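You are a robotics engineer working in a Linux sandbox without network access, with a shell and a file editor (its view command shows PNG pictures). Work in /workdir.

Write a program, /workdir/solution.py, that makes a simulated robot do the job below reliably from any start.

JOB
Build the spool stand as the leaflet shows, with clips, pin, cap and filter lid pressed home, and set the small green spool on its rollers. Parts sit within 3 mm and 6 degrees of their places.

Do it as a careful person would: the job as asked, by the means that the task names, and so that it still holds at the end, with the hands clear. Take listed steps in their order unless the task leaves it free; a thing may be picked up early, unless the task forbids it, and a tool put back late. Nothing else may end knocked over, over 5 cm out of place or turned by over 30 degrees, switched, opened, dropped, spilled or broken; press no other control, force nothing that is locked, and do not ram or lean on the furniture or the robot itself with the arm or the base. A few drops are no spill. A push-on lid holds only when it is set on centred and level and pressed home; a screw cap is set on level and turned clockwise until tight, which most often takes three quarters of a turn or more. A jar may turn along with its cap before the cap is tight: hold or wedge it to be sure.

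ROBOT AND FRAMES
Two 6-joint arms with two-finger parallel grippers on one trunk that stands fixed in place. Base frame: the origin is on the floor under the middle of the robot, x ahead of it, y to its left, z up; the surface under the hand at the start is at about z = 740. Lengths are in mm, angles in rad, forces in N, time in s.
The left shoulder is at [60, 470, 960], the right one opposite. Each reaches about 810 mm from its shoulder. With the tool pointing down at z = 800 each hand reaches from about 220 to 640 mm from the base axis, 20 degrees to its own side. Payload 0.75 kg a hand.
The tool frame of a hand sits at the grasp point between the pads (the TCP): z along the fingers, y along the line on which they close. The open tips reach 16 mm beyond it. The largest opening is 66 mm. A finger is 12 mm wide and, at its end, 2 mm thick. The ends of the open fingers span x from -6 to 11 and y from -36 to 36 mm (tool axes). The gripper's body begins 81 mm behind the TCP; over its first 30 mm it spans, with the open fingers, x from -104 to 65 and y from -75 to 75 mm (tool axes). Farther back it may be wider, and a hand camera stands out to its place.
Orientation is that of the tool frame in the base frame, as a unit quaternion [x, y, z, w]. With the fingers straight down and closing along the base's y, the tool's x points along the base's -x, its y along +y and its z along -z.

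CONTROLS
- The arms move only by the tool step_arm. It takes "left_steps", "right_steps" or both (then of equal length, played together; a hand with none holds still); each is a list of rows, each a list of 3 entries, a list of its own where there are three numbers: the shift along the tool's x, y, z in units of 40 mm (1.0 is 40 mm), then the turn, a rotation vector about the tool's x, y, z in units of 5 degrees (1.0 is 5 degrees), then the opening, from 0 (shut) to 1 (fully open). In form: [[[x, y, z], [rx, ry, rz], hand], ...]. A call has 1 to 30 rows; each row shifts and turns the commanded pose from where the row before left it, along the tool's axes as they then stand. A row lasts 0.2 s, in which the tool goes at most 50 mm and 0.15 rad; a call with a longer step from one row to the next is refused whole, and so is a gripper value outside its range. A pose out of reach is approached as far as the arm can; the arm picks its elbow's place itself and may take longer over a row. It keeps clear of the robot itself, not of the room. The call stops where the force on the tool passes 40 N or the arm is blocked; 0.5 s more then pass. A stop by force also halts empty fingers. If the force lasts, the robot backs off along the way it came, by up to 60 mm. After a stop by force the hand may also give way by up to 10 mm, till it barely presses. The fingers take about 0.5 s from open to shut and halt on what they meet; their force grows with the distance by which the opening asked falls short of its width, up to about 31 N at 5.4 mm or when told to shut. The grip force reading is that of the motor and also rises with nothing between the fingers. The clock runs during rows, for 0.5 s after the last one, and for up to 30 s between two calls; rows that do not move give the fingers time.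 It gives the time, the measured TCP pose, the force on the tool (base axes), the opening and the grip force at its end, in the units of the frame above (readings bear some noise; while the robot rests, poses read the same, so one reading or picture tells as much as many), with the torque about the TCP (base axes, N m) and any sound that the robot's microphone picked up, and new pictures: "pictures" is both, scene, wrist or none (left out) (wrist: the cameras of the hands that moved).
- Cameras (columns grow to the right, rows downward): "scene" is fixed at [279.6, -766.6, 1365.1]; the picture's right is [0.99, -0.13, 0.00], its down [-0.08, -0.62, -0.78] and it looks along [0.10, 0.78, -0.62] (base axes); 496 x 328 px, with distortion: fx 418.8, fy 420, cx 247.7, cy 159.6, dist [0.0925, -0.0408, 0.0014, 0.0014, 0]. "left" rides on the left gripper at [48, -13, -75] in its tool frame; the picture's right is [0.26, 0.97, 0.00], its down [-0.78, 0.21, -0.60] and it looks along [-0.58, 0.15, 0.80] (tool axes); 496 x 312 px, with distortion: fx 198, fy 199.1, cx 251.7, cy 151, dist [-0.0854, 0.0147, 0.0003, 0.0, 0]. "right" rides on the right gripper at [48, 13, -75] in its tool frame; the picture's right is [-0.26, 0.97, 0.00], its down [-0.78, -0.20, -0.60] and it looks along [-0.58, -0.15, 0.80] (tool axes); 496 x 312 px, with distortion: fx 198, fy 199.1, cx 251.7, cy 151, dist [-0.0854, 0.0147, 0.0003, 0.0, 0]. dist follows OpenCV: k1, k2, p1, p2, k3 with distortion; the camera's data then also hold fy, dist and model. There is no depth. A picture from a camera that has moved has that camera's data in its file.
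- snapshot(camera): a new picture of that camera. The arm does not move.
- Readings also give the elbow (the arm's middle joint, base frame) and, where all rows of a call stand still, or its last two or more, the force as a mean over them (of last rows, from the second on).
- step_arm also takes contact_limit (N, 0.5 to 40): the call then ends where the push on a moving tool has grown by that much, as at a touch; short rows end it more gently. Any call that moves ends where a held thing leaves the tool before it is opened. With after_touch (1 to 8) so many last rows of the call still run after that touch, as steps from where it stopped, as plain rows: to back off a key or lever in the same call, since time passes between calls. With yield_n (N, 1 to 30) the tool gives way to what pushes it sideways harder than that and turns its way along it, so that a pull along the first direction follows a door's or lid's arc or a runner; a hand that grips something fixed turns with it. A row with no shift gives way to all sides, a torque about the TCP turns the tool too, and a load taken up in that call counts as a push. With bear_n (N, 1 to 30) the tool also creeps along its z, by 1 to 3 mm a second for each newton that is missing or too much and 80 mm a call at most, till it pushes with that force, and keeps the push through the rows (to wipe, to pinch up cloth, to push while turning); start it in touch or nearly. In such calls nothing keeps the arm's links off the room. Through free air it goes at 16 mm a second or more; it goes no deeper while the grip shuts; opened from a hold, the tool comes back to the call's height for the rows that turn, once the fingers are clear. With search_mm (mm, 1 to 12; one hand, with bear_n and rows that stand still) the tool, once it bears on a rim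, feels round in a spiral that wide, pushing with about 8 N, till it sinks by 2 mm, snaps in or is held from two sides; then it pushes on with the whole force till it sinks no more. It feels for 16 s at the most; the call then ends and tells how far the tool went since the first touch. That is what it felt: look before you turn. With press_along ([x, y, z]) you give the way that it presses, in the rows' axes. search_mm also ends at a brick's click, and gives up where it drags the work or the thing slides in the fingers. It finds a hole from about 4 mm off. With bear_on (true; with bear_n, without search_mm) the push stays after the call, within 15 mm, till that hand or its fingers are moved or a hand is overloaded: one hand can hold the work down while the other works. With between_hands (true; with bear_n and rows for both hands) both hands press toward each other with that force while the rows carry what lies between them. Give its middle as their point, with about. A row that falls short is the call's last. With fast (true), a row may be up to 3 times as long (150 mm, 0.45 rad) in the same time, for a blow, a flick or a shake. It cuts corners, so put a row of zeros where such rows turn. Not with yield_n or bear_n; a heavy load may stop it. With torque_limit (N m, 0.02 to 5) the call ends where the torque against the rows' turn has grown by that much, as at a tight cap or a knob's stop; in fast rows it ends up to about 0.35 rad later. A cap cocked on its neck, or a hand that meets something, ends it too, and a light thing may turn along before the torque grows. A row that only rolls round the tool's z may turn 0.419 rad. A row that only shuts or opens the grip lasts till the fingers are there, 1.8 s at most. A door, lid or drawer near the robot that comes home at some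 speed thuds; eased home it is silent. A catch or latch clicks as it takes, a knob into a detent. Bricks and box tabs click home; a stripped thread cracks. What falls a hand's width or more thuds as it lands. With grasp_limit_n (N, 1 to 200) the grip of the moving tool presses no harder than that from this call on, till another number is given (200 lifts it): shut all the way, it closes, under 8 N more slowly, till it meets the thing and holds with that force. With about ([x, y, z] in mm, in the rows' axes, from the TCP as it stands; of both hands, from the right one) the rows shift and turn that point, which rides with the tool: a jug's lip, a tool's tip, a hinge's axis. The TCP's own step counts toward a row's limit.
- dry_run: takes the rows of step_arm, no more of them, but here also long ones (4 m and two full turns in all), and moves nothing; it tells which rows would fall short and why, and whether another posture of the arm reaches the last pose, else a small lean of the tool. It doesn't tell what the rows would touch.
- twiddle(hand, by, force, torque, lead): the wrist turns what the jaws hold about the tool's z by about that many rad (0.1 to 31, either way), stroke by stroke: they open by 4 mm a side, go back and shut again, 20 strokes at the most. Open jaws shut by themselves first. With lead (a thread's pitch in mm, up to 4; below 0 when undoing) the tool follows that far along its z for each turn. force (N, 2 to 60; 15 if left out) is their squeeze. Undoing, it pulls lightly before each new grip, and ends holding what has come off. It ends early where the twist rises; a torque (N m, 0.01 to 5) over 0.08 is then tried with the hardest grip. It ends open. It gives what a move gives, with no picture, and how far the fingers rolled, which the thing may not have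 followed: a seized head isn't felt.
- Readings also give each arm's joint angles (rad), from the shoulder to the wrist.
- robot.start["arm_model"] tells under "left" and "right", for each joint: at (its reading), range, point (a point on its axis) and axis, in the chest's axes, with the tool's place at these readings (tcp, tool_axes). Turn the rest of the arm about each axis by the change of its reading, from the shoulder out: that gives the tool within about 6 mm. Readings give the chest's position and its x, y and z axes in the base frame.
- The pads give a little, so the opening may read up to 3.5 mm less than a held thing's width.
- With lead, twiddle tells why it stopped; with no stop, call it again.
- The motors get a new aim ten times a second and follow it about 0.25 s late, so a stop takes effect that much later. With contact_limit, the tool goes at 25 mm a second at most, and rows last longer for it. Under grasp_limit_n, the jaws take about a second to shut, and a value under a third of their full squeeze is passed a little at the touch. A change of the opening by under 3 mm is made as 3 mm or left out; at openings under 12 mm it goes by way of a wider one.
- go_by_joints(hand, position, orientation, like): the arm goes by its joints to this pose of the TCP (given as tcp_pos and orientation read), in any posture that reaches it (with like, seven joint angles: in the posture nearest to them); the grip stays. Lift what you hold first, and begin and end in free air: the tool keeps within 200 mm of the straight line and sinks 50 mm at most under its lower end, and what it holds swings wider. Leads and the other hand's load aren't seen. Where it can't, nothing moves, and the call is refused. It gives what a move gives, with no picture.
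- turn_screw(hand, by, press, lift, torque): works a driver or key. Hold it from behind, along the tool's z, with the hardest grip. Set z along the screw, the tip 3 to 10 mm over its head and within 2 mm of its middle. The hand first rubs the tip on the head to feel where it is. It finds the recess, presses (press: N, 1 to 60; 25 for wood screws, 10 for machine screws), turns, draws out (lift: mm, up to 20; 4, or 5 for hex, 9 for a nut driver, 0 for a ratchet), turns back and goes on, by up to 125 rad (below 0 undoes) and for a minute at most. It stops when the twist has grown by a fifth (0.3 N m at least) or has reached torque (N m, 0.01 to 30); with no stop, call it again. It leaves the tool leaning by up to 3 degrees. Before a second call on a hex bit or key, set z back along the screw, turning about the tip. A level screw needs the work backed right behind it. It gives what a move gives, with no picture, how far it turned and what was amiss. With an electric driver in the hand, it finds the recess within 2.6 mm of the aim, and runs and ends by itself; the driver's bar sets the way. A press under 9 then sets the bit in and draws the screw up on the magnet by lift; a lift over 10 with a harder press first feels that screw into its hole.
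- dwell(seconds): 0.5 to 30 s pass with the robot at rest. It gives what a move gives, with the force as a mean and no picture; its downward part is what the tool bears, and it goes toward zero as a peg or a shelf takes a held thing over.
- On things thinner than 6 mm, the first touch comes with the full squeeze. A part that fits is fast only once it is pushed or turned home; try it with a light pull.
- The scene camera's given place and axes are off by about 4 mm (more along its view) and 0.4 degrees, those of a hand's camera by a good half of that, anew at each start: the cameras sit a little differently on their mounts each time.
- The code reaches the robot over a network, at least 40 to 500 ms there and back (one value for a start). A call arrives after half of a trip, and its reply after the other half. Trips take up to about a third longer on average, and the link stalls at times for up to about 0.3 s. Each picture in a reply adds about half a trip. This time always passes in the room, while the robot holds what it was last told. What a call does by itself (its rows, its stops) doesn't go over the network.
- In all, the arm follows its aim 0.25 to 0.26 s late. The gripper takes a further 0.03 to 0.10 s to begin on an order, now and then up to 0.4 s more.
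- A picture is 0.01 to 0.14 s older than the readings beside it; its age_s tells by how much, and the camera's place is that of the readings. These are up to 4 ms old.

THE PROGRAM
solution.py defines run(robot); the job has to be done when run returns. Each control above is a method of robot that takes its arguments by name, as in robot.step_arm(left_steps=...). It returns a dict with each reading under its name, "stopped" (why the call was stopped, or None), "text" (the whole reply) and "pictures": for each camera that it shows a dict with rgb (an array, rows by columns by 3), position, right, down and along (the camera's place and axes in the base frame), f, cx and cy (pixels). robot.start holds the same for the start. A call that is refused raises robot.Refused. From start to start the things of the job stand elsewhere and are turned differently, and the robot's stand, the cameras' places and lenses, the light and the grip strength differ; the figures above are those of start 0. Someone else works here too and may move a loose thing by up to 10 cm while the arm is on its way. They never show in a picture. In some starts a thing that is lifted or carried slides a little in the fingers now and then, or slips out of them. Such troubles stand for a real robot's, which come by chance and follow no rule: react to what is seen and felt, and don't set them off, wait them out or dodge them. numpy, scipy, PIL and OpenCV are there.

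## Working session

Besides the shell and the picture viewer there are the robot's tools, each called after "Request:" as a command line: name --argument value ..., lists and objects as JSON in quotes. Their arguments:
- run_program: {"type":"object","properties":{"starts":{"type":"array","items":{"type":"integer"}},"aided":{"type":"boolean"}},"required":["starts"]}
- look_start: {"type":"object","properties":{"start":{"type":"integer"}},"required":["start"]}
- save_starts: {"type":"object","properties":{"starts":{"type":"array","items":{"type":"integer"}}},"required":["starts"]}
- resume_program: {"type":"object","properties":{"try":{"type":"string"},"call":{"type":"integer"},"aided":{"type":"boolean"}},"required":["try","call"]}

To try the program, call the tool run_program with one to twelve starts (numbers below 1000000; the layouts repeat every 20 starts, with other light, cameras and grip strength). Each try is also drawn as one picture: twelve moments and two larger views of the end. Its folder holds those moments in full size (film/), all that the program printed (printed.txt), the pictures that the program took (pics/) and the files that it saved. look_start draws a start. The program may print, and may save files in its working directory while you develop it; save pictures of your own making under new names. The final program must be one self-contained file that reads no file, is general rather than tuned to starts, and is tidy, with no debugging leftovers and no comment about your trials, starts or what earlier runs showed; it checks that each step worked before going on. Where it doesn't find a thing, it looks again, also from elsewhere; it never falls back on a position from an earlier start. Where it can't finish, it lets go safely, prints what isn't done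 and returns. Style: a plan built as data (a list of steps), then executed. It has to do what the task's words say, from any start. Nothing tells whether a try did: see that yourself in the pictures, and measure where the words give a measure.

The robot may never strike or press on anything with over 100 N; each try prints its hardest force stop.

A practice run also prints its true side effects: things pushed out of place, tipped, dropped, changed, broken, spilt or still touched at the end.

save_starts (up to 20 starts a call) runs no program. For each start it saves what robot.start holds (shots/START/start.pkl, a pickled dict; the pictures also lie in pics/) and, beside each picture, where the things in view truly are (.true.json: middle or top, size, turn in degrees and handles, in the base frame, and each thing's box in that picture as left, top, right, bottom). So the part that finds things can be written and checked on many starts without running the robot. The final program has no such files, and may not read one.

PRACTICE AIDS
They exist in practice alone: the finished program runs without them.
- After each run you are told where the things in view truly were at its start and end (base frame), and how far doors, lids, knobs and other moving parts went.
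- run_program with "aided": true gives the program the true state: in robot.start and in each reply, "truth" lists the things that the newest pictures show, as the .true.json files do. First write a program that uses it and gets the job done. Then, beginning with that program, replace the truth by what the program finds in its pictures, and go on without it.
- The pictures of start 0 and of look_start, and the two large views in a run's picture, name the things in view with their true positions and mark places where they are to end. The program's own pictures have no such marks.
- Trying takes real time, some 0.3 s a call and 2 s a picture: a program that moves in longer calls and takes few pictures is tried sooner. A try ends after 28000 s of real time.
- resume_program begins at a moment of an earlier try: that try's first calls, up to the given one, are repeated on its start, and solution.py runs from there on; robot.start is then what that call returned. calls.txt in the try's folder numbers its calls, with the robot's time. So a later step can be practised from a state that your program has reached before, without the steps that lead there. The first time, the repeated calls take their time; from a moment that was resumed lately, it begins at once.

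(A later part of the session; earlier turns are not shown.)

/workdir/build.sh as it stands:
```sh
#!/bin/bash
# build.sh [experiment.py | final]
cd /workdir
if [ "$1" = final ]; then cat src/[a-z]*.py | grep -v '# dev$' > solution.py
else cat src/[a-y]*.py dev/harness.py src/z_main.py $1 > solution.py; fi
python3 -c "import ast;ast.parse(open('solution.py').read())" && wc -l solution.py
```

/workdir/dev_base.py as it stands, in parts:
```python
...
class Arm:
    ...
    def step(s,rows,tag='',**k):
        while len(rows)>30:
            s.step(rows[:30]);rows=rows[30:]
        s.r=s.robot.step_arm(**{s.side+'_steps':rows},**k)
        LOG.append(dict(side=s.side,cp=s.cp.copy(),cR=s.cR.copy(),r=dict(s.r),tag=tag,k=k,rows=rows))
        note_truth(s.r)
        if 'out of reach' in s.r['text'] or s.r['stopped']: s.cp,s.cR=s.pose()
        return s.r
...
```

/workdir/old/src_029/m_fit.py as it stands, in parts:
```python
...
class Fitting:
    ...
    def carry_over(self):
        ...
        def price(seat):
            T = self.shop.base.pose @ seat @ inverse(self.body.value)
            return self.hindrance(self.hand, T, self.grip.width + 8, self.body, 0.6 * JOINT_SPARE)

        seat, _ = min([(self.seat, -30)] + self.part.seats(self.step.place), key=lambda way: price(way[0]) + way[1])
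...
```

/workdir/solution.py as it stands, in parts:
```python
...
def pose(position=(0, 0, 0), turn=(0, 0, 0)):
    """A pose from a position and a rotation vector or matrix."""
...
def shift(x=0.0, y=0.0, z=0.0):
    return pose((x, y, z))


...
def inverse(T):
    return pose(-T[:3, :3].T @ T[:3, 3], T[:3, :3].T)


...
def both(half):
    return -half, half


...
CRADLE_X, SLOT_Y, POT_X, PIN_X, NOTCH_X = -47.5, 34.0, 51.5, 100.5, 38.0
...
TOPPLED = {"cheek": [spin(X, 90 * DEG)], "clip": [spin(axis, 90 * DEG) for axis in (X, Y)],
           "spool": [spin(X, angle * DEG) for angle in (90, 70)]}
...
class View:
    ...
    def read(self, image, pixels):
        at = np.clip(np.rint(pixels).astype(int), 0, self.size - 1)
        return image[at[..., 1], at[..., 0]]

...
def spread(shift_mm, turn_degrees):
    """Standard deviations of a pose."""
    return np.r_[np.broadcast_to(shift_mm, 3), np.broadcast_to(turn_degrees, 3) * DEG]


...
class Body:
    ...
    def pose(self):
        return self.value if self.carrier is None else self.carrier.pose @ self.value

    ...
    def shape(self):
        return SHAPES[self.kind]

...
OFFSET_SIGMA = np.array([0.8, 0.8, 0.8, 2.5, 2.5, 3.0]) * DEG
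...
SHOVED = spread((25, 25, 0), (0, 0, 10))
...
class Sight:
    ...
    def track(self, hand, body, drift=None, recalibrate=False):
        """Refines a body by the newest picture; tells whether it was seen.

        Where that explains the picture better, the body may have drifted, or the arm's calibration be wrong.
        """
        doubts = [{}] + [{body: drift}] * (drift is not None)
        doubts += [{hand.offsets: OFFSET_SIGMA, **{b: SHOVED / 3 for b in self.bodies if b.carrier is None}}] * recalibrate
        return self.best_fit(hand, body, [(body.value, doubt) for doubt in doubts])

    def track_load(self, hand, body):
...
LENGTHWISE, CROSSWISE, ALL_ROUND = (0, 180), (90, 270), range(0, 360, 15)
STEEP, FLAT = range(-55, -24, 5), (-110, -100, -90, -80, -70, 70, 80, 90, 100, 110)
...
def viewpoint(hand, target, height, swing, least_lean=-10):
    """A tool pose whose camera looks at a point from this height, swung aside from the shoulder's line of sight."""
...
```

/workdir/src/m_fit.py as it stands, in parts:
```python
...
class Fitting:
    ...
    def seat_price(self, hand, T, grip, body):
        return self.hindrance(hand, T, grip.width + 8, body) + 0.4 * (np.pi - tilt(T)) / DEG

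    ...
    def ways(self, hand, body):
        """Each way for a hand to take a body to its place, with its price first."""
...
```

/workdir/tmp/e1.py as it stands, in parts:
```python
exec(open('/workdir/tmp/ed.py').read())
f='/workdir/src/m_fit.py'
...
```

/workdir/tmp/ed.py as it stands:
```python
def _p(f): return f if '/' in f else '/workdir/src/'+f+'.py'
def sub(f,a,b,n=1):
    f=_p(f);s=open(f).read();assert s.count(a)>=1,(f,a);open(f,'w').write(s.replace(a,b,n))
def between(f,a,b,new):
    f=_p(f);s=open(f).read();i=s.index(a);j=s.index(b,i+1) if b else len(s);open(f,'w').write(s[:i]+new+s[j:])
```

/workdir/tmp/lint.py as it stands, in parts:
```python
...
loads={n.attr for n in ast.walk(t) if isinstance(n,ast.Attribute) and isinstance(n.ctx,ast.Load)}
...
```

```bash
cd /workdir && sed -n 1371,1760p solution.py
```

```text
COMFORT_REACH, ELBOW_ROOM, TRUNK_X = 585.0, 185.0, 210.0
NUDGED = spread((4, 4, 0), (0, 0, 4))
STRAYED = spread((4, 4, 2), (0.5, 0.5, 4))
BASE_HOLDS = [((POT_X, 32.3 * side, -11), yaw, 50.0) for side in (1, -1) for yaw in (0, np.pi)] + [
    ((94.2, 0, -11), yaw, 66.0) for yaw in both(np.pi / 2)]


class Trouble(Exception):
    """Something went wrong that a fresh attempt may mend."""


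def lattice(*extents):
    return np.stack(np.meshgrid(*[np.linspace(a, b, 2 + int((b - a) / 14)) for a, b in extents]), -1).reshape(-1, 3)


GRIPPER_BODY = np.vstack([lattice((-17, 17), (-75, 75), (-100, -81)), lattice((20, 65), (-24, 24), (-90, -68)),
                          lattice((-104, 25), (-28, 28), (-140, -103))])
FINGER_SKIN = np.vstack([FINGER_TIP + t * (FINGER_WAIST - FINGER_TIP) for t in np.linspace(0, 1, 9)] + [FINGER_ROOT])


def hand_points(opening):
    return np.vstack([GRIPPER_BODY] + [(FINGER_SKIN + (0, opening / 2, 0)) * (1, side, 1) for side in (1, -1)])


def overhang(T):
    """How far the gripper reaches past the work, toward the leaflet that leans back behind it."""
    return max(0.0, (carry(T, GRIPPER_BODY) @ (1, 0, -0.3)).max() + 0.3 * TABLE_Z - 590)


def raised(T, height):
    return shift(z=height) @ T


def drawn_back(T, distance):
    return T @ shift(z=-distance)


def lifted(side, T, height):
    """The pose at this height above another, drawn in toward the shoulder if it would be out of reach."""
    T = raised(T, max(0.0, height - T[2, 3]))
    wrist = T[:3, 3] - HAND_LENGTH * T[:3, 2] - shoulder(side)
    level = np.sqrt(max(594.0 ** 2 - wrist[2] ** 2, 0.0))
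    return shift(*(wrist[:2] * min(0.0, level / np.linalg.norm(wrist[:2]) - 1))) @ T


def bearing(side, point):
    away = point - shoulder(side)
    return np.arctan2(away[1], away[0])


def viewpoint(hand, target, height, swing, least_lean=-10):
    """A tool pose whose camera looks at a point from this height, swung aside from the shoulder's line of sight."""
    for lean in np.arange(least_lean, 41, 5) * DEG:
        camera = downward(bearing(hand.side, target) + swing, lean) @ hand.camera.value
        camera[:3, 3] = target + camera[:3, 2] * height / camera[2, 2]
        if within_reach(hand.side, camera @ inverse(hand.camera.value)):
            return camera @ inverse(hand.camera.value)
    return None


def lean_needed(side, places, point, yaws):
    """The least lean (degrees) that brings a point of the base within reach, leaning along one of these yaws."""
    away = spots(places, np.array([point]))[:, 0] - shoulder(side)[:2]
    far = np.linalg.norm(away, axis=1)
    along = far if yaws is None else np.max(
        [away[:, 0] * np.cos(places[:, 2] + yaw) + away[:, 1] * np.sin(places[:, 2] + yaw) for yaw in yaws], 0)
    room = COMFORT_REACH ** 2 - far ** 2 + along ** 2
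    needed = np.where(room > 0, along - np.sqrt(np.abs(room)), HAND_LENGTH)
    return np.arcsin(np.clip(needed / HAND_LENGTH, 0, 1)) / DEG


def awkwardness(places):
    along, square = (0, np.pi), np.arange(4) * np.pi / 2
    leans = np.array([lean_needed("left", places, (CRADLE_X, y), along) for y in both(SLOT_Y)]
                     + [lean_needed("left", places, (CRADLE_X + x, 0), None) for x in both(NOTCH_X)]
                     + [lean_needed("right", places, (CRADLE_X + x, y), square) for x in both(NOTCH_X) for y in both(SLOT_Y)]
                     + [lean_needed("right", places, (x, 0), None) for x in (POT_X, PIN_X)])
    return leans.max(0) + 0.4 * leans.mean(0)


class Shop:
    """The two hands and what they know of the table."""

    def __init__(self, robot):
        self.belief, self.ground = Belief(), Ground()
        self.hands = {side: Hand(robot, side, self.belief) for side in OTHER}
        self.sight = Sight(self.belief, self.hands.values())
        self.base, self.base_found = Body("base", flat(420, 0, DECK_Z)), False
        self.working, self.laid_out, self.seats = None, None, {}
        for hand in self.hands.values():
            self.sight.calibrate_camera(hand)

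    def use(self, side):
        """The hand of this side, once the other one is out of its way."""
        if self.working != side:
            self.park(self.hands[OTHER[side]])
            self.working = side
        return self.hands[side]

    def park(self, hand):
        self.travel(hand, shift(330, 0.8 * shoulder(hand.side)[1], 1000) @ downward(0), CRUISE_Z)

    def loose(self, *kinds):
        """The parts of these kinds that are not built in yet, those that were seen most often first."""
        bodies = [body for body in self.sight.bodies if body.kind in kinds and body not in self.seats]
        return sorted(bodies, key=lambda body: -body.sightings)

    def loads(self, hand):
        return [body for body in self.sight.bodies if body.carrier is hand]

    def travel(self, hand, goal, height, look=False):
        """Goes up, across and down to a pose, at this height or as much higher as the things in the way need."""
        for height in height + np.arange(8) * 20:
            ways = [lifted(hand.side, hand.pose, height), lifted(hand.side, goal, height)]
            if min(self.clearance(hand, T, hand.grip) for T in hand.path(*ways, 130.0)) > 22:
                break
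        if hand.adrift:
            hand.go(ways.pop(0), speed=200.0, free=False)
            hand.resync()
        return hand.go(*ways, goal, speed=200.0, look=look)

    def clearance(self, hand, T, opening, ignored=None):
        """How near the hand and its load come to any known thing in this pose."""
        loads = [body for body in self.loads(hand) if body is not ignored]
        points = carry(T, np.vstack([hand_points(opening)] + [
            carry(load.value, lattice(*zip(load.shape.low, load.shape.high))) for load in loads]))
        near = [body for body in self.sight.bodies if body not in loads + [ignored]
                and np.linalg.norm(body.position - T[:3, 3]) < 170 + body.shape.radius]
        return min([solid.distance(carry(inverse(body.pose), points)).min()
                    for body in near for solid in body.shape.solids if not solid.cut] + [50.0])

    def look_at(self, hand, target, height, swing):
        """Takes a picture of a point of the table, from above the spool's height if that might stand anywhere."""
        lowest = TABLE_Z if self.sight.of_kind("spool") else ABOVE_ALL_Z
        self.use(hand.side)
        for height in height + np.arange(6) * 20:
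            T = viewpoint(hand, np.array([*target, TRAY_Z]), height, swing * DEG)
            if T is not None and T[2, 3] > lowest and self.clearance(hand, T, hand.grip) > 25:
                return self.travel(hand, T, min(T[2, 3], CRUISE_Z), look=True)
        return False

    def watch(self, hand):
        """Has the other hand look at the base and this hand's load, and withdraw again; tells whether it saw the base."""
        other, target = self.hands[OTHER[hand.side]], np.r_[hand.position[:2], DECK_Z + 40]
        arm, along = KDTree(arm_points(hand.side, hand.pose)), heading(self.base.pose) - bearing(other.side, target)
        swings = sorted(np.arange(-75, 76, 15) * DEG, key=lambda swing: abs(wrap(swing - along, np.pi)))
        for T in filter(np.any, (viewpoint(other, target, height, swing, 15) for swing in swings for height in (180, 210))):
            points = arm_points(other.side, T)
            if arm.query(points)[0].min() > ELBOW_ROOM and points[-6:, 0].min() > TRUNK_X and not overhang(T):
                other.grip = FULL_OPENING
                self.travel(other, T, T[2, 3], look=True)
                seen = self.sight.track(other, self.base, SHOVED) or self.sight.relocate(other, self.base)
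                if seen:
                    self.see_closely(other, self.loads(hand))
                self.park(other)
                return seen
        return False

    def see_closely(self, hand, loads):
        """Pins the base down by the parts on it, whose edges are crisper than its own, and then the other hand's loads."""
        self.belief.doubt(self.base, NUDGED / 2)
        for load in loads:
            self.belief.doubt(load, spread(0.3, 0.3))
        for body in [*self.seats, *loads]:
            self.sight.track(hand, body)

    def take_stock(self, hand):
        """Brings what is known of the loose things up to date with the hand's picture."""
        if self.base_found:
            self.sight.track(hand, self.base, SHOVED, recalibrate=True)
        else:
            self.base_found = self.sight.relocate(hand, self.base)
        for body in self.sight.bodies:
            if body.carrier is None and body is not self.base and np.linalg.norm(body.position - hand.position) < 330:
                drift = SHOVED if body.kind == "spool" else STRAYED
                if not self.sight.track(hand, body, drift) and self.sight.missing(hand, body):
                    self.forget(body)
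        for family in FAMILIES:
            self.discover(hand, family)
        self.sight.mask_whole_fingers(hand)
        self.ground.add(hand, self.base if self.base_found else None)

    def discover(self, hand, family):
        """Takes in new parts of one colour. Where one kind seems too many, its look-alikes are told apart afresh."""
        for kind in family if len(family) > 1 else ():
            for body in self.loose(kind) if len(self.sight.of_kind(kind)) > KIT[kind] else ():
                self.forget(body)
        built = Counter(body.kind for body in self.seats)
        kinds = [kind for kind in family if built[kind] < max(KIT[kind], 1)]
        if kinds:
            self.sight.discover(hand, kinds)

    def forget(self, body):
        self.belief.drop(body)
        self.seats.pop(body, None)

    def knows(self, count, kinds):
        """Whether so many loose parts are known; one that may have fallen anyhow needs a second sighting."""
        return count <= sum(body.sightings > 0 or body.kind not in self.sight.fallen for body in self.loose(*kinds))

    def review(self, hand, place):
        """Has a fresh look at what is around a place."""
        if self.look_at(hand, place, 220, 0):
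            self.take_stock(hand)

    def look_around(self, side, views, until=lambda: False):
        """Looks from one viewpoint after another, unless what is sought is known."""
        sign = 1 if side == "left" else -1
        for x, y, height, swing in views:
            if not until() and self.look_at(self.hands[side], (x, sign * y), height, sign * swing):
                self.take_stock(self.hands[side])

    def search(self, side, near, found):
        """Looks for something with this hand, around a place first, and then with the other hand."""
        for side in (side, OTHER[side]):
            x, y = near[0], near[1] * (1 if side == "left" else -1)
            views = sorted(SURVEY + SEARCH, key=lambda view: np.hypot(view[0] - x, view[1] - y))
            self.look_around(side, [(x, y, 220, swing) for swing in (40, -40, 0) if y > -120] + views, found)
        return found()

    def find_base(self, side):
        if not self.search(side, self.base.position, lambda: self.base_found):
            raise Trouble("the base is nowhere to be seen")

    def see_base(self, hand):
        """Tracks the base in the newest picture, or else from farther off; tells whether that picture served."""
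        if self.sight.track(hand, self.base, SHOVED):
            return True
        if not (self.loads(hand) and self.watch(hand)):
            self.base_found = False
            self.find_base(OTHER[hand.side] if self.loads(hand) else hand.side)
        return False

    def place_of_base(self):
        return np.r_[self.base.position[:2], heading(self.base.pose)]

    def best_base_hold(self, route):
        """The hand and hold that take the base farthest along its route."""
        options = []
        for side in self.hands:
            for point, yaw, opening in BASE_HOLDS:
                outer = np.array([point[:2]]) + unit(np.array([point[0] - POT_X, point[1]])) * (opening / 2 + 4)
                room = self.ground.room_at(spots(route, outer))[:, 0]
                for lean in np.arange(-20, 31, 10) * DEG:
                    grip, count = hold(point, yaw, lean), 0
                    tools = [flat(x, y, DECK_Z, turn) @ grip for x, y, turn in route]
                    if not within_reach(side, raised(tools[0], 50)) or room[0] < 3:
                        continue
                    while (count < len(route) and within_reach(side, tools[count]) and room[count] > 1 and
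                           abs(joints_for(side, tools[count])[5] - joints_for(side, tools[max(count - 1, 0)])[5]) < 1):
                        count += 1
                    options.append((count - 0.1 * abs(lean) / DEG, count, side, grip, opening))
        return max(options, key=lambda option: option[0], default=(0, 0, None, None, 0))[1:]

    def position_base(self):
        """Slides the base over the bare table to where both hands reach all its seats with ease."""
        worthwhile = 4
        for _ in range(8):
            self.find_base("right")
            self.ground.draw()
            route = self.ground.route(self.place_of_base(), awkwardness)
            now, then = awkwardness(route[[0, -1]])
            count, side, grip, opening = self.best_base_hold(route)
            if now < then + worthwhile or count < 2:
                return
            hand = self.use(side)
            if self.grasp_base(hand, grip, opening):
                try:
                    self.drag_base(hand, route[:count])
                finally:
                    hand.set_grip(opening)
                hand.go(raised(hand.pose, 60), look=True, free=False)
                if self.see_base(hand):
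                    self.take_stock(hand)
                worthwhile += 2

    def grasp_base(self, hand, grip, opening):
        """Grips the base between its pot hole and its rim, unless it has been moved meanwhile."""
        hand.grip, expected = opening, self.base.pose
        self.travel(hand, raised(expected @ grip, 50), 880.0, look=True)
        for _ in range(4):
            if not self.see_base(hand) or np.abs(gap(expected, self.base.pose) / NUDGED.clip(1e-2)).max() > 3:
                return False
            above = raised(self.base.pose @ grip, 22)
            if (np.abs(gap(hand.pose, above)[:3]) < (1.5, 1.5, 4)).all():
                break
            hand.settle(above, (1.5, 1.5, 4), look=True)
        hand.go(self.base.pose @ grip, speed=60, free=False)
        if gap(self.base.pose @ grip, hand.pose)[2] < 5:
            hand.set_grip(0)
            if hand.opening > 25:
                return True
            hand.set_grip(opening)
        hand.go(raised(hand.pose, 40), free=False)
        return False

    def drag_base(self, hand, route):
        self.belief.doubt(self.base, spread((1.5, 1.5, 0), (0, 0, 1)))
        grip = inverse(self.base.pose) @ hand.pose
        tools = [flat(x, y, DECK_Z, turn) @ grip for x, y, turn in route]
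        moving, lead = hand.go(*tools, speed=60, free=False), np.zeros(6)
        for _ in range(3):
            behind = gap(hand.pose, tools[-1]) * (1, 1, 0, 0, 0, 1)
            if moving and np.linalg.norm(behind[:2]) > 4:
                lead += 0.8 * behind
                moving = hand.go(nudge(tools[-1], lead), speed=40, free=False)
        T = hand.pose @ inverse(grip)
        self.base.value = flat(T[0, 3], T[1, 3], DECK_Z, heading(T))
        self.belief.doubt(self.base, spread((6, 6, 0), (0, 0, 4)))
        hand.go(hand.pose, free=False)


# ---------------------------------------------------------------- fitting one part

PLAY = spread((0.4, 0.3, 0.3), (1.5, 0.3, 0.3))
IN_SOCKET, ON_ROLLERS = spread((0.4, 0.4, 2), (2.5, 2.5, 1.5)), spread((0.5, 3, 1), (0.3, 0.3, 3))
# Offsets of successive tries: along the camera's view, in which a held part's place is least sure, and across it.
ASIDE = [(0, 0), (0, 0), (1.5, 0), (-1.5, 0), (0, 0), (0, 1.3), (0, -1.3), (3, 0), (-3, 0),
         (1.8, 1.3), (-1.8, -1.3), (1.8, -1.3), (-1.8, 1.3), (0, 0)]
BERTHS = [(x, y) for x in (65, 90) for y in both(24)]


class Fitting:
    """One attempt at one step: a part is chosen, fetched, put in its place, and checked."""

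    def __init__(self, shop, step, attempt):
        self.shop, self.sight, self.belief = shop, shop.sight, shop.belief
        self.step, self.part, self.attempt = step, step.part, attempt
        self.hand = self.body = self.grip = self.hold = self.seat = self.origin = None
        self.bed, self.aside, self.slant, self.spare = shop.base, (0, 0), -step.slant, JOINT_SPARE
        self.unseen = 0

    def run(self, candidates):
        self.choose(candidates)
        self.approach()
        try:
            self.pick()
            self.bring()
            self.insert()
        except (Trouble, self.hand.robot.Refused):
            self.put_back()
            raise
        self.let_go(self.shop.base)
        self.look_after()
        if self.step.tamp and not self.hand.snapped:
            self.tamp()
        self.check()

    def hindrance(self, hand, T, opening, body):
        """A price for working in this pose, rising as the hand nears things or the ends of its reach."""
        if not all(within_reach(hand.side, pose_, self.spare) for pose_ in (T, raised(T, 30), drawn_back(T, 30))):
            return np.inf
        if carry(T, GRIPPER_BODY)[:, 2].min() < TRAY_Z + 14 or drawn_back(T, HAND_LENGTH)[0, 3] < TRUNK_X - 40:
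            return np.inf
        q, room = joints_for(hand.side, T), self.shop.clearance(hand, T, opening, body)
        return max(0, 12 - room) ** 2 / 2 + 25 * max(0, 0.9 - q[2]) + 1.5 * abs(q[5]) + overhang(T) / 5

    def seat_price(self, hand, T, grip, body):
        return self.hindrance(hand, T, grip.width + 8, body) + 0.4 * (np.pi - tilt(T)) / DEG

    def grips(self, body):
        return self.part.grips if body.upright else self.part.steep_grips

    def seats(self, body):
        return self.part.seats(self.step.place)

    def ways(self, hand, body):
        """Each way for a hand to take a body to its place, with its price first."""
        seats = self.seats(body)
        for grip in self.grips(body):
            prices = {}
            for held, price in grip.holds():
                price += self.hindrance(hand, body.pose @ held, grip.opening, body)
                for seat in seats if np.isfinite(price) else []:
                    T = self.shop.base.pose @ seat @ held
                    key = tuple(np.round(T.ravel(), 2))
                    if key not in prices:
                        prices[key] = self.seat_price(hand, T, grip, body)
                    if np.isfinite(prices[key]):
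                        yield price + prices[key], hand, body, grip, held, seat

    def choose(self, candidates):
        candidates = [body for body in candidates if body.carrier is self.shop.base] or candidates
        for body in candidates:
            body.value = min((body.value @ spin(Y, roll * DEG) for roll in self.part.rolls), key=tilt)
        for self.spare in np.outer((1, 0.6, 0.3), JOINT_SPARE):
            ways = [way for hand in self.shop.hands.values() for body in candidates for way in self.ways(hand, body)]
            if ways:
                break
        else:
```

```bash
cd /workdir && sed -n 1761,2170p solution.py
```

```text
            raise Trouble("no hand reaches both the part and its place")
        self.spare = 0.6 * self.spare
        _, self.hand, self.body, self.grip, self.hold, self.seat = min(ways, key=lambda way: way[0])
        self.shop.use(self.hand.side)

    def spot(self, sees):
        """Whether the part is seen in the newest picture, or else from other sides, from where the hand comes back."""
        hand, here = self.hand, self.hand.pose
        if sees():
            return True
        seen = any(self.shop.look_at(hand, self.body.position[:2], 160, swing) and sees() for swing in (30, -30))
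        self.shop.travel(hand, here, here[2, 3])
        return seen

    def sees_loose(self):
        hand, body = self.hand, self.body
        seen = self.sight.track(hand, body, STRAYED)
        return (not seen or body.kind == "clip") and self.sight.relocate(hand, body) or seen

    def sees_seated(self):
        self.sight.track(self.hand, self.shop.base, NUDGED)
        return self.sight.track_seated(self.hand, self.body, inverse(self.shop.base.pose) @ self.place(),
                                       ON_ROLLERS if self.step.within else IN_SOCKET)

    def approach(self):
        """Goes over the part and makes sure from close by that it is there as believed."""
        hand, body, expected = self.hand, self.body, self.body.pose
        hand.grip, T = self.grip.opening, drawn_back(expected @ self.hold, 50)
        self.shop.travel(hand, lifted(hand.side, T, T[2, 3]), T[2, 3], look=True)
        seen = self.spot(self.sees_loose if body.carrier is None else self.sees_seated)
        off = gap(expected, body.pose)
        if not seen:
            self.lose()
        round_ = body.kind not in SYMMETRY and body.upright
        if not seen or np.linalg.norm(off[:2]) > 7 or (abs(off[5]) > 8 * DEG and not round_):
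            raise Trouble("the part is not as it was")
        if round_:
            self.hold = spin(Z, -off[5]) @ self.hold
            self.seat = self.seat @ spin(Z, off[5])

    def lose(self):
        self.shop.forget(self.body)
        self.sight.fallen.add(self.part.kind)

    def pick(self):
        hand, body = self.hand, self.body
        self.origin = body.kind, body.pose
        hand.go(drawn_back(body.pose @ self.hold, 25), body.pose @ self.hold, speed=80, look=True)
        if not self.sight.track(hand, body, STRAYED) and self.sight.missing(hand, body):
            raise Trouble("the part is no longer there")
        hand.settle(body.pose @ self.hold, 1.3)
        if np.linalg.norm(gap(hand.pose, body.pose @ self.hold)[:3]) > 6:
            raise Trouble("the fingers do not get round the part")
        hand.set_grip(0, look=True)
        self.belief.doubt(body, spread((1.0, 1.0, 0.2), (0.7, 0.7, 1.5)))
        self.sight.track(hand, body, NUDGED)
        self.expect_held()
        if body.kind != "holder":
            self.sight.vacated.append((body.position, body.shape.radius + 15))
        self.origin, body.kind = (body.kind, body.pose), self.part.kind
        self.belief.hand_over(body, hand)
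        self.belief.doubt(body, spread(0.3, 1.0))
        hand.go(raised(hand.pose, 30), speed=80, free=False)
        self.expect_held()

    def expect_held(self):
        if not self.grip.fills(self.hand):
            raise Trouble("the part is not in the fingers")

    def place(self):
        """The part's place in the room, as the part that it rides on stands now."""
        place, guide = self.bed.pose @ self.seat, self.guide()
        if guide is None:
            return place
        return pose((guide.pose @ inverse(self.shop.seats[guide]) @ self.seat)[:3, 3], place[:3, :3])

    def guide(self):
        guides = [body for body in self.shop.seats if body.kind == self.step.rides_on]
        return min(guides, key=lambda body: np.linalg.norm((body.value - self.seat)[:3, 3]), default=None)

    def goal(self, height, along=0.0, slant=0.0):
        """The tool's pose with the part this high above its place; a slant lowers the end that lies along."""
        T = self.place() @ shift(along) @ spin(Y, slant * DEG) @ inverse(self.body.value)
        return shift(*carry(spin(Z, heading(T)), (*self.aside, height))) @ T

    def entry(self, height):
        """The goal on the way in, on which a slanted part keeps its low corner clear of the seat's end."""
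        return self.goal(height, -0.8 * self.slant, self.slant)

    def height(self):
        return self.body.position[2] - self.place()[2, 3]

    def sight_seat(self):
        """Tracks the base and the guide in the newest picture."""
        self.expect_held()
        self.belief.doubt(self.shop.base, spread((0.2, 0.2, 0), (0, 0, 0.1)))
        self.sight.track(self.hand, self.shop.base, NUDGED)
        if self.guide() is not None:
            self.belief.doubt(self.guide(), PLAY / 2)
            self.sight.track(self.hand, self.guide())

    def sight_load(self):
        """Tracks the held part in the newest picture; a part that stays out of sight needs a new grip."""
        self.belief.doubt(self.body, spread((0.1, 0.03, 0.05), (0.1, 0.3, 0.1)))
        self.unseen = 0 if self.sight.track_load(self.hand, self.body) else self.unseen + 1
        if self.unseen > 4 or self.shop.clearance(self.hand, self.goal(self.step.end), self.grip.width, self.body) < 0:
            raise Trouble("the part has shifted in the fingers")

    def above(self):
        return lifted(self.hand.side, self.goal(0), self.goal(self.step.mouth + 32)[2, 3])

    def carry_over(self):
        """Takes the part over its seat, turned another way if it is held so that the planned one has become hard."""
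        def price(seat):
            return self.seat_price(self.hand, self.shop.base.pose @ seat @ inverse(self.body.value), self.grip, self.body)

        seat = min([self.seat] + self.part.seats(self.step.place), key=lambda way: price(way) - 30 * (way is self.seat))
        if price(seat) > 250:
            raise Trouble("the place cannot be reached with the part held like this")
        self.seat = seat
        self.shop.use(self.hand.side)
        self.shop.travel(self.hand, self.above(), self.above()[2, 3], look=True)
        self.expect_held()

    def bring(self):
        """Carries the part over its seat, and follows the base if that has been moved meanwhile."""
        self.carry_over()
        self.shop.see_base(self.hand)
        if self.shop.working != self.hand.side or self.astray():
            self.carry_over()

    def astray(self):
        off = gap(self.hand.pose, self.above())
        return np.linalg.norm(off[:2]) > 15 or np.linalg.norm(off[3:]) > 8 * DEG

    def aim(self):
        """From over the seat: looks at the seat and the part, and moves on until the part hangs right."""
        for _ in range(3):
            self.sight_seat()
            self.sight_load()
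            if not self.astray():
                return
            self.carry_over()

    def insert(self):
        """Puts the part home, aiming anew whenever it catches; one that keeps wedging in its slot is left to drop."""
        step, presses = self.step, 0
        for retries, self.aside in enumerate(ASIDE):
            if self.enter() and self.lower():
                if not step.press or self.press() or step.tamp:
                    return
                presses += 1
            if step.rides_on and self.unjam() or step.press and self.ease():
                return
            if step.slant and retries and self.height() < step.mouth - 8:
                return
            self.back_off()
            if presses == 4:
                break
        raise Trouble("the part does not go home")

    def unjam(self):
        """Lets a part that may be canted in its seat right itself, lest it lift its guide; tells whether it then goes home."""
        if self.height() > self.step.mouth - 2:
            return False
        self.hand.slacken()
        self.body.value = inverse(self.hand.pose) @ pose(self.body.position, self.place()[:3, :3])
        return self.lower() and self.press()

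    def ease(self):
        """Takes the push off and lifts a little; tells whether the part snapped in just then, and if so sets it down again."""
        self.hand.go(raised(self.hand.pose, 6), speed=30, free=False)
        if self.hand.snapped:
            self.hand.go(self.goal(-1), speed=30, free=False)
        return self.hand.snapped

    def back_off(self):
        hand = self.hand
        hand.go(self.entry(self.step.mouth + 7), self.above(), speed=80, look=not hand.adrift, free=not hand.adrift)
        if hand.adrift:
            hand.resync()
            hand.go(self.above(), look=True)

    def sink(self, goal, height, gate):
        """Sends the part down to a height, and pushes if it stops just short of the gate; tells whether it passed that."""
        for push, short in ((0, np.inf), (5, 2.5)):
            if 0 < self.height() - gate < short and not self.hand.snapped:
                self.hand.go(goal(self.height() - 2.5 if push else height), speed=30, push=push, free=False)
                self.expect_held()
        return self.hand.snapped or self.height() < gate

    def enter(self):
        """Lowers the part past the mouth of its seat; a slanted one slides to the seat's end to get its other corner in."""
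        def at_end(height):
            return self.goal(height, 0.5 * self.slant, self.slant)

        def elbow_bend(slant):
            return min(joints_for(hand.side, self.goal(step.mouth, slant=slant))[2], 0.7)

        hand, step = self.hand, self.step
        self.aim()
        self.slant = max((-self.slant, self.slant), key=elbow_bend)
        hand.go(self.entry(step.mouth + 7), speed=60, look=True)
        self.sight_seat()
        gate = max(step.mouth - 3.5, step.tight + 2)
        hand.settle(self.entry(step.mouth + 5), (0.8, 0.8, 3))
        if step.seek:
            return self.seek(gate)
        entered = self.sink(self.entry, step.mouth - 5.5, gate)
        if entered and self.slant:
            hand.go(at_end(step.mouth - 6), speed=15, free=False)
            return self.sink(at_end, step.mouth - 12, step.mouth - 9)
        return entered

    def seek(self, gate):
        """Sets the part on the mouth of its seat and, unless it drops in at once, feels round for the way in."""
        self.hand.go(self.goal(self.step.mouth - 4), speed=30, free=False)
        if self.height() > gate:
            self.hand.feel_round(self.step.seek)
        self.expect_held()
        return self.hand.snapped or self.height() < gate

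    def centre(self, height):
        """Over a seat with play, which will not guide the part, brings it to rest right over its place."""
        if self.step.within and height > self.step.end:
            self.hand.settle(self.goal(height), (self.step.within / 2, self.step.within / 2, 3))

    def lower(self):
        """Takes the part down in stages to where it rests, gets tight or is let go; tells whether it got there."""
        for height in np.linspace(self.height(), self.step.end, int(max(self.height() - self.step.end, 0) / 10) + 2)[1:]:
            self.centre(height)
            if not self.sink(self.goal, height - 1.5, height + 2.5):
                return False
        return True

    def bear_down(self, goal, height, force):
        """Pushes harder and harder, till a snap is heard or the fingers slide past; tells whether it snapped."""
        for push in np.arange(8, force + 1, 6):
            if not self.hand.snapped and height() > -6:
                self.hand.go(goal(height() - 2), speed=30, push=push, free=False)
        return self.hand.snapped

    def press(self):
        self.bear_down(self.goal, self.height, self.step.press)
        self.expect_held()
        return self.hand.snapped

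    def tamp(self):
        """Presses a part that stands loose in its seat home with the shut finger tips, as upright as they can."""
        def goal(height, lean):
            tips = hold(spot + height * Z, heading(hand.pose) + np.pi, lean)
            return tips @ shift(np.clip(-35 * lean, -3, 3))

        hand, top = self.hand, self.body.shape.high[2] * Z
        spot = np.r_[carry(self.body.pose, top)[:2], carry(self.place(), top)[2]]
        leans = [lean * DEG for lean in range(0, 46, 3) if within_reach(hand.side, goal(0, lean * DEG))]
        if not leans or self.body.pose[2, 2] < np.cos(7 * DEG):
            raise Trouble("the part does not stand upright in its seat")
        over = partial(goal, lean=leans[0])
        hand.go(over(35), speed=80, free=not hand.adrift)
        hand.set_grip(0)
        hand.resync()
        hand.settle(over(self.step.tight + 7), 1.2)
        hand.go(over(self.step.tight - 2), speed=30, free=False)
        self.bear_down(over, lambda: gap(over(0), hand.pose)[2], self.step.tamp)
        hand.go(over(15), speed=60, free=False)
        hand.grip = self.grip.opening
        hand.go(over(35), speed=60, look=True)
        self.look_after()

    def let_go(self, carrier):
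        hand = self.hand
        if self.body.carrier is hand:
            self.belief.hand_over(self.body, carrier)
        hand.go(hand.pose, free=False)
        hand.set_grip(max(self.grip.width + min(self.grip.room, 12), hand.grip))
        hand.go(drawn_back(hand.pose, 45), speed=80, look=True, free=False)

    def put_back(self):
        """Takes a part that is still in the fingers back to where it came from, and into its rest there."""
        hand, body, (kind, place) = self.hand, self.body, self.origin
        if body.carrier is hand and self.grip.fills(hand):
            self.step = Step("part back in its rest", self.part, (0, 0, 0), max(self.step.mouth, 13), within=2)
            self.bed, self.seat, self.aside = Body(None, place), np.eye(4), (0, 0)
            self.shop.use(hand.side)
            self.shop.travel(hand, self.above(), 900.0)
            with suppress(Trouble):
                for self.aside in ASIDE:
                    self.centre(self.step.mouth + 4)
                    if self.lower():
                        break
        lost, body.kind = not self.grip.fills(hand), kind
        self.let_go(None)
        if lost:
            self.lose()

    def look_after(self):
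        """Tracks the part that has been left in its seat, from its side if a slant would not show end-on."""
        hand, body = self.hand, self.body
        self.shop.use(hand.side)
        body.value = inverse(self.shop.base.pose) @ raised(self.place(), 0 if hand.snapped else self.step.tight)
        if body.kind in ASKEW:
            across = wrap(heading(body.pose) + np.pi / 2 - bearing(hand.side, body.position), np.pi) / DEG
            hand.grip = FULL_OPENING
            self.shop.look_at(hand, body.position[:2], 170, np.clip(across, -50, 50))
        self.unseen = int(not (self.sees_seated() if hand.snapped else self.spot(self.sees_seated)))

    def check(self):
        """Makes sure that the part sits in its place; from then on it counts as part of the stand."""
        hand, body, step = self.hand, self.body, self.step
        if step.press and not hand.snapped:
            raise Trouble("the part has not snapped home")
        if not hand.snapped and self.unseen:
            self.lose()
            raise Trouble("the part is not to be seen in its place")
        if not hand.snapped and self.height() > 3:
            raise Trouble("the part stands proud of its place")
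        ends = (body.value - self.seat)[1, 3] + np.array(both(0.75 * NOTCH_X)) * body.value[0, 1]
        if step.within and np.abs(ends).max() > step.within + 0.12 * self.attempt:
            raise Trouble("the part sits off its middle")
        self.shop.seats[body] = body.value = self.seat
        self.belief.reset(body, PLAY)


class LayingOut(Fitting):
    """A toppled part is laid on the base, turned so that a steeply leaning hand has room to take it from there."""

    def run(self, candidates):
        self.choose(candidates)
        self.approach()
        try:
            self.pick()
            self.origin = self.body.kind, self.shop.base.pose @ self.seat
        finally:
            self.put_back()
        self.shop.laid_out = self.body
        self.belief.doubt(self.body, spread((3, 3, 0.5), (1, 1, 3)))
        self.shop.review(self.hand, self.body.position[:2])

    def grips(self, body):
        return self.part.flat_grips

    def seats(self, body):
        def price(seat):
            lying = Body(body.kind, self.shop.base.pose @ seat)
            return min((way[0] for taker in self.shop.hands.values() for way in onward.ways(taker, lying)), default=np.inf)

        onward = Fitting(self.shop, self.step, self.attempt)
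        level = max(TOPPLED[body.kind], key=lambda attitude: attitude[2, :3] @ body.pose[2, :3]) @ shift(*-body.shape.middle)
        height = -carry(level, body.shape.corners)[:, 2].min()
        seats = [flat(*berth, height, yaw * DEG) @ level for berth in BERTHS for yaw in range(0, 360, 45)]
        prices = [price(seat) for seat in seats]
        return [seat for seat, cost in zip(seats, prices) if cost < min(prices) + 25]


# ---------------------------------------------------------------- the job

ATTEMPTS = 8


def carry_out(shop, step, needed):
    """Does one step of the plan, in several attempts if need be."""
    part, near = step.part, np.array([400.0, 0.6 * shoulder(step.part.side)[1]])
    for attempt in range(1, ATTEMPTS + 1):
        fitting = Fitting(shop, step, attempt)
        try:
            shop.find_base(part.side)
            shop.search(part.side, near, partial(shop.knows, needed, part.kinds))
            candidates = shop.loose(*part.kinds)[:needed]
            if not candidates:
                raise Trouble("the part is nowhere to be seen")
            ready = [body for body in candidates if body.upright or not part.flat_grips or body is shop.laid_out]
            if not ready:
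                fitting = LayingOut(shop, step, attempt)
                fitting.run(candidates)
                fitting, ready = Fitting(shop, step, attempt), [shop.laid_out]
            return fitting.run(ready)
        except Trouble as trouble:
            print(f"{step.name}, attempt {attempt}: {trouble}")
            if fitting.body is None or attempt == ATTEMPTS:
                raise
            near = fitting.body.position[:2]
            shop.review(fitting.hand, near)


def due(shop, undone):
    """The steps for the leaflet's next kind of part, the seat farthest from the shoulder first."""
    return sorted((step for step in undone if step.part is undone[0].part),
                  key=lambda step: -np.linalg.norm(carry(shop.base.pose, step.place) - shoulder(step.part.side)))


def run(robot):
    shop, undone = Shop(robot), list(PLAN)
    try:
        for side in ("right", "left"):
            shop.look_around(side, SURVEY)
        shop.position_base()
        while undone:
            steps = due(shop, undone)
            carry_out(shop, steps[0], len(steps))
            undone.remove(steps[0])
    except (Trouble, robot.Refused) as trouble:
        print(f"Giving up: {trouble}. Not done: {', '.join(step.name for step in undone)}.")
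    else:
        print("The spool stand is built and the spool is on its rollers.")
    for hand in shop.hands.values():
        with suppress(robot.Refused):
            shop.park(hand)
```

```bash
cd /workdir && cp solution.py old/final_pre_wrap.py && awk 'length>120 {print FNR": "length": "$0}' solution.py
```

```text
895: 121:         """Bears lightly down and spirals till the load sinks in; the force then tells how far aside the command lies."""
936: 123: SLIPS = [(0.8, 0.3, 0), *[(1, 0.5, way * swing) for swing in (10, 20, 32, 45) for way in (1, -1)], (4, 0.5, 0), (10, 6, 0)]
1037: 123:         doubts += [{hand.offsets: OFFSET_SIGMA, **{b: SHOVED / 3 for b in self.bodies if b.carrier is None}}] * recalibrate
1052: 122:         likely = [(body.value, {body: play}), (shift(z=5) @ body.value, {body: play}), (body.value, {body: spread(3, 5)})]
1305: 126:             *[[Grip(width, 18, yaws, leans=leans, deeper=2, room=12) for width, yaws in ((14, LENGTHWISE), (17.6, CROSSWISE))]
1446: 125:                      + [lean_needed("right", places, (CRADLE_X + x, y), square) for x in both(NOTCH_X) for y in both(SLOT_Y)]
1513: 122:         """Has the other hand look at the base and this hand's load, and withdraw again; tells whether it saw the base."""
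1517: 124:         for T in filter(np.any, (viewpoint(other, target, height, swing, 15) for swing in swings for height in (180, 210))):
1530: 123:         """Pins the base down by the parts on it, whose edges are crisper than its own, and then the other hand's loads."""
1875: 122:             return self.seat_price(self.hand, self.shop.base.pose @ seat @ inverse(self.body.value), self.grip, self.body)
1923: 127:         """Lets a part that may be canted in its seat right itself, lest it lift its guide; tells whether it then goes home."""
1931: 127:         """Takes the push off and lifts a little; tells whether the part snapped in just then, and if so sets it down again."""
1945: 123:         """Sends the part down to a height, and pushes if it stops just short of the gate; tells whether it passed that."""
1953: 124:         """Lowers the part past the mouth of its seat; a slanted one slides to the seat's end to get its other corner in."""
1990: 121:         for height in np.linspace(self.height(), self.step.end, int(max(self.height() - self.step.end, 0) / 10) + 2)[1:]:
2106: 123:             return min((way[0] for taker in self.shop.hands.values() for way in onward.ways(taker, lying)), default=np.inf)
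2109: 125:         level = max(TOPPLED[body.kind], key=lambda attitude: attitude[2, :3] @ body.pose[2, :3]) @ shift(*-body.shape.middle)
```

```bash
cd /workdir && cat > tmp/wrap.py <<'EOF'
exec(open('/workdir/tmp/ed.py').read())
sub('h_hand','"""Bears lightly down and spirals till the load sinks in; the force then tells how far aside the command lies."""','"""Bears lightly down and spirals till the load sinks in; the force then tells how far off the command is."""')
sub('i_sight','SLIPS = [(0.8, 0.3, 0), *[(1, 0.5, way * swing) for swing in (10, 20, 32, 45) for way in (1, -1)], (4, 0.5, 0), (10, 6, 0)]',
'SLIPS = [(0.8, 0.3, 0), *[(1, 0.5, way * swing) for swing in (10, 20, 32, 45) for way in (1, -1)],\n         (4, 0.5, 0), (10, 6, 0)]')
sub('i_sight','''        doubts = [{}] + [{body: drift}] * (drift is not None)
        doubts += [{hand.offsets: OFFSET_SIGMA, **{b: SHOVED / 3 for b in self.bodies if b.carrier is None}}] * recalibrate
''','''        doubts = [{}] + [{body: drift}] * (drift is not None)
        if recalibrate:
            doubts.append({hand.offsets: OFFSET_SIGMA, **{b: SHOVED / 3 for b in self.bodies if b.carrier is None}})
''')
sub('i_sight','(shift(z=5) @ body.value, {body: play}), (body.value, {body: spread(3, 5)})]','(shift(z=5) @ body.value, {body: play}),\n                  (body.value, {body: spread(3, 5)})]')
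sub('k_plan','room=12) for width, yaws in ((14, LENGTHWISE), (17.6, CROSSWISE))]\n              for leans in (STEEP, FLAT)])','room=12)\n               for width, yaws in ((14, LENGTHWISE), (17.6, CROSSWISE))] for leans in (STEEP, FLAT)])')
sub('l_shop','(CRADLE_X + x, y), square) for x in both(NOTCH_X) for y in both(SLOT_Y)]','(CRADLE_X + x, y), square)\n                        for x in both(NOTCH_X) for y in both(SLOT_Y)]')
sub('l_shop','''"""Has the other hand look at the base and this hand's load, and withdraw again; tells whether it saw the base."""''','''"""Has the other hand look at the base and this hand's load, and withdraw; tells whether it saw the base."""''')
sub('l_shop','''        for T in filter(np.any, (viewpoint(other, target, height, swing, 15) for swing in swings for height in (180, 210))):
''','''        views = (viewpoint(other, target, height, swing, 15) for swing in swings for height in (180, 210))
        for T in filter(np.any, views):
''')
sub('l_shop','''"""Pins the base down by the parts on it, whose edges are crisper than its own, and then the other hand's loads."""''','''"""Pins the base down by the parts on it, whose edges are crisper than its own, and then the given loads."""''')
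sub('m_fit','''            return self.seat_price(self.hand, self.shop.base.pose @ seat @ inverse(self.body.value), self.grip, self.body)
''','''            T = self.shop.base.pose @ seat @ inverse(self.body.value)
            return self.seat_price(self.hand, T, self.grip, self.body)
''')
sub('m_fit','"""Lets a part that may be canted in its seat right itself, lest it lift its guide; tells whether it then goes home."""','"""Lets a canted part right itself in its seat, lest it lift its guide; tells whether it then goes home."""')
sub('m_fit','"""Takes the push off and lifts a little; tells whether the part snapped in just then, and if so sets it down again."""','"""Stops pushing and lifts a little; tells whether the part snapped in just then, and if so lowers it again."""')
sub('m_fit','"""Sends the part down to a height, and pushes if it stops just short of the gate; tells whether it passed that."""','"""Sends the part down to a height, pushing if it stops just short of the gate; tells whether it passed that."""')
sub('m_fit','''"""Lowers the part past the mouth of its seat; a slanted one slides to the seat's end to get its other corner in."""''','''"""Lowers the part past its seat's mouth; a slanted one slides to the end to get its other corner in."""''')
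sub('m_fit','''        for height in np.linspace(self.height(), self.step.end, int(max(self.height() - self.step.end, 0) / 10) + 2)[1:]:
''','''        stages = 1 + int(max(self.height() - self.step.end, 0) / 10)
        for height in np.linspace(self.height(), self.step.end, stages + 1)[1:]:
''')
sub('m_fit','''            return min((way[0] for taker in self.shop.hands.values() for way in onward.ways(taker, lying)), default=np.inf)
''','''            ways = (way for taker in self.shop.hands.values() for way in onward.ways(taker, lying))
            return min((way[0] for way in ways), default=np.inf)
''')
sub('m_fit','''        level = max(TOPPLED[body.kind], key=lambda attitude: attitude[2, :3] @ body.pose[2, :3]) @ shift(*-body.shape.middle)
''','''        nearest = max(TOPPLED[body.kind], key=lambda attitude: attitude[2, :3] @ body.pose[2, :3])
        level = nearest @ shift(*-body.shape.middle)
''')
EOF
cp -r src old/src_069 && python3 tmp/wrap.py && ./build.sh final && python3 tmp/lint.py; awk 'length>120 {print FNR": "length": "$0}' solution.py; diff old/final_pre_wrap.py solution.py; grep -n '# dev$' src/m_fit.py | cut -c1-120
```

```text
2177 solution.py
dev? 916     def snapshot(self):
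895c895
<         """Bears lightly down and spirals till the load sinks in; the force then tells how far aside the command lies."""
---
>         """Bears lightly down and spirals till the load sinks in; the force then tells how far off the command is."""
936c936,937
< SLIPS = [(0.8, 0.3, 0), *[(1, 0.5, way * swing) for swing in (10, 20, 32, 45) for way in (1, -1)], (4, 0.5, 0), (10, 6, 0)]
---
> SLIPS = [(0.8, 0.3, 0), *[(1, 0.5, way * swing) for swing in (10, 20, 32, 45) for way in (1, -1)],
>          (4, 0.5, 0), (10, 6, 0)]
1037c1038,1039
<         doubts += [{hand.offsets: OFFSET_SIGMA, **{b: SHOVED / 3 for b in self.bodies if b.carrier is None}}] * recalibrate
---
>         if recalibrate:
>             doubts.append({hand.offsets: OFFSET_SIGMA, **{b: SHOVED / 3 for b in self.bodies if b.carrier is None}})
1052c1054,1055
<         likely = [(body.value, {body: play}), (shift(z=5) @ body.value, {body: play}), (body.value, {body: spread(3, 5)})]
---
>         likely = [(body.value, {body: play}), (shift(z=5) @ body.value, {body: play}),
>                   (body.value, {body: spread(3, 5)})]
1305,1306c1308,1309
<             *[[Grip(width, 18, yaws, leans=leans, deeper=2, room=12) for width, yaws in ((14, LENGTHWISE), (17.6, CROSSWISE))]
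<               for leans in (STEEP, FLAT)])
---
>             *[[Grip(width, 18, yaws, leans=leans, deeper=2, room=12)
>                for width, yaws in ((14, LENGTHWISE), (17.6, CROSSWISE))] for leans in (STEEP, FLAT)])
1446c1449,1450
<                      + [lean_needed("right", places, (CRADLE_X + x, y), square) for x in both(NOTCH_X) for y in both(SLOT_Y)]
---
>                      + [lean_needed("right", places, (CRADLE_X + x, y), square)
>                         for x in both(NOTCH_X) for y in both(SLOT_Y)]
1513c1517
<         """Has the other hand look at the base and this hand's load, and withdraw again; tells whether it saw the base."""
---
>         """Has the other hand look at the base and this hand's load, and withdraw; tells whether it saw the base."""
1517c1521,1522
<         for T in filter(np.any, (viewpoint(other, target, height, swing, 15) for swing in swings for height in (180, 210))):
---
>         views = (viewpoint(other, target, height, swing, 15) for swing in swings for height in (180, 210))
>         for T in filter(np.any, views):
1530c1535
<         """Pins the base down by the parts on it, whose edges are crisper than its own, and then the other hand's loads."""
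---
>         """Pins the base down by the parts on it, whose edges are crisper than its own, and then the given loads."""
1875c1880,1881
<             return self.seat_price(self.hand, self.shop.base.pose @ seat @ inverse(self.body.value), self.grip, self.body)
---
>             T = self.shop.base.pose @ seat @ inverse(self.body.value)
>             return self.seat_price(self.hand, T, self.grip, self.body)
1923c1929
<         """Lets a part that may be canted in its seat right itself, lest it lift its guide; tells whether it then goes home."""
---
>         """Lets a canted part right itself in its seat, lest it lift its guide; tells whether it then goes home."""
1931c1937
<         """Takes the push off and lifts a little; tells whether the part snapped in just then, and if so sets it down again."""
---
>         """Stops pushing and lifts a little; tells whether the part snapped in just then, and if so lowers it again."""
1945c1951
<         """Sends the part down to a height, and pushes if it stops just short of the gate; tells whether it passed that."""
---
>         """Sends the part down to a height, pushing if it stops just short of the gate; tells whether it passed that."""
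1953c1959
<         """Lowers the part past the mouth of its seat; a slanted one slides to the seat's end to get its other corner in."""
---
>         """Lowers the part past its seat's mouth; a slanted one slides to the end to get its other corner in."""
1990c1996,1997
<         for height in np.linspace(self.height(), self.step.end, int(max(self.height() - self.step.end, 0) / 10) + 2)[1:]:
---
>         stages = 1 + int(max(self.height() - self.step.end, 0) / 10)
>         for height in np.linspace(self.height(), self.step.end, stages + 1)[1:]:
2106c2113,2114
<             return min((way[0] for taker in self.shop.hands.values() for way in onward.ways(taker, lying)), default=np.inf)
---
>             ways = (way for taker in self.shop.hands.values() for way in onward.ways(taker, lying))
>             return min((way[0] for way in ways), default=np.inf)
2109c2117,2118
<         level = max(TOPPLED[body.kind], key=lambda attitude: attitude[2, :3] @ body.pose[2, :3]) @ shift(*-body.shape.middle)
---
>         nearest = max(TOPPLED[body.kind], key=lambda attitude: attitude[2, :3] @ body.pose[2, :3])
>         level = nearest @ shift(*-body.shape.middle)
82:        price = min(way[0] for way in ways)  # dev
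83:        log('==', self.step.name, self.hand.side, 'price %.0f lean %.0f/%.0f' % (price, np.arccos(-(self.body.pose @ 
92:        log('spot', seen); shot(self.shop, hand, self.body.kind + '_spot', True)  # dev
113:        log('hover', seen, '%.2f' % self.sight.worth, fmt(off)); shot(self.shop, hand, body.kind + '_hover', True)  
133:        log('around', self.sight.worth > 0, '%.2f' % self.sight.worth, fmt(gap(hand.pose, body.pose @ self.hold))); 
140:        log('shut', hand.opening, hand.reply[hand.side + '_finger_force'], self.sight.worth > 0, '%.2f' % self.sight
182:        worths = [self.sight.worth]  # dev
186:            worths += [self.sight.worth]  # dev
187:        log('seat', ' '.join('%.2f' % w for w in worths), fmt(gap(self.place(), self.body.pose))); shot(self.shop, s
193:        log('load %.2f' % self.sight.worth, fmt(gap(inverse(self.hold), self.body.value))); shot(self.shop, self.han
209:        if seat is not self.seat: log('reseat %.0f -> %.0f' % (price(self.seat), price(seat)))  # dev
258:        log('slack', self.hand.opening, fmt(gap(self.place(), self.body.pose)), self.hand.force, notes(self.hand))  
264:        log('ease', fmt(gap(self.place(), self.body.pose)), self.hand.force, notes(self.hand))  # dev
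281:                log('try', '%.1f' % gate, fmt(gap(self.place(), self.body.pose)), self.hand.force, notes(self.hand))
300:        log('aim', fmt(gap(self.entry(0), hand.pose)))  # dev
312:        log('try', '%.1f' % gate, fmt(gap(self.place(), self.body.pose)), self.hand.force, notes(self.hand))  # dev
315:            log('search', '%.1f' % gate, fmt(gap(self.place(), self.body.pose)), self.hand.force, notes(self.hand)) 
338:                log('press', push, fmt(gap(goal(0), self.hand.pose)), self.hand.force, notes(self.hand))  # dev
363:        log('tamp', fmt(gap(over(0), hand.pose)))  # dev
406:        log('left', not self.unseen, '%.2f' % self.sight.worth, fmt(gap(self.seat, body.value)), 'snapped' * hand.sn
```

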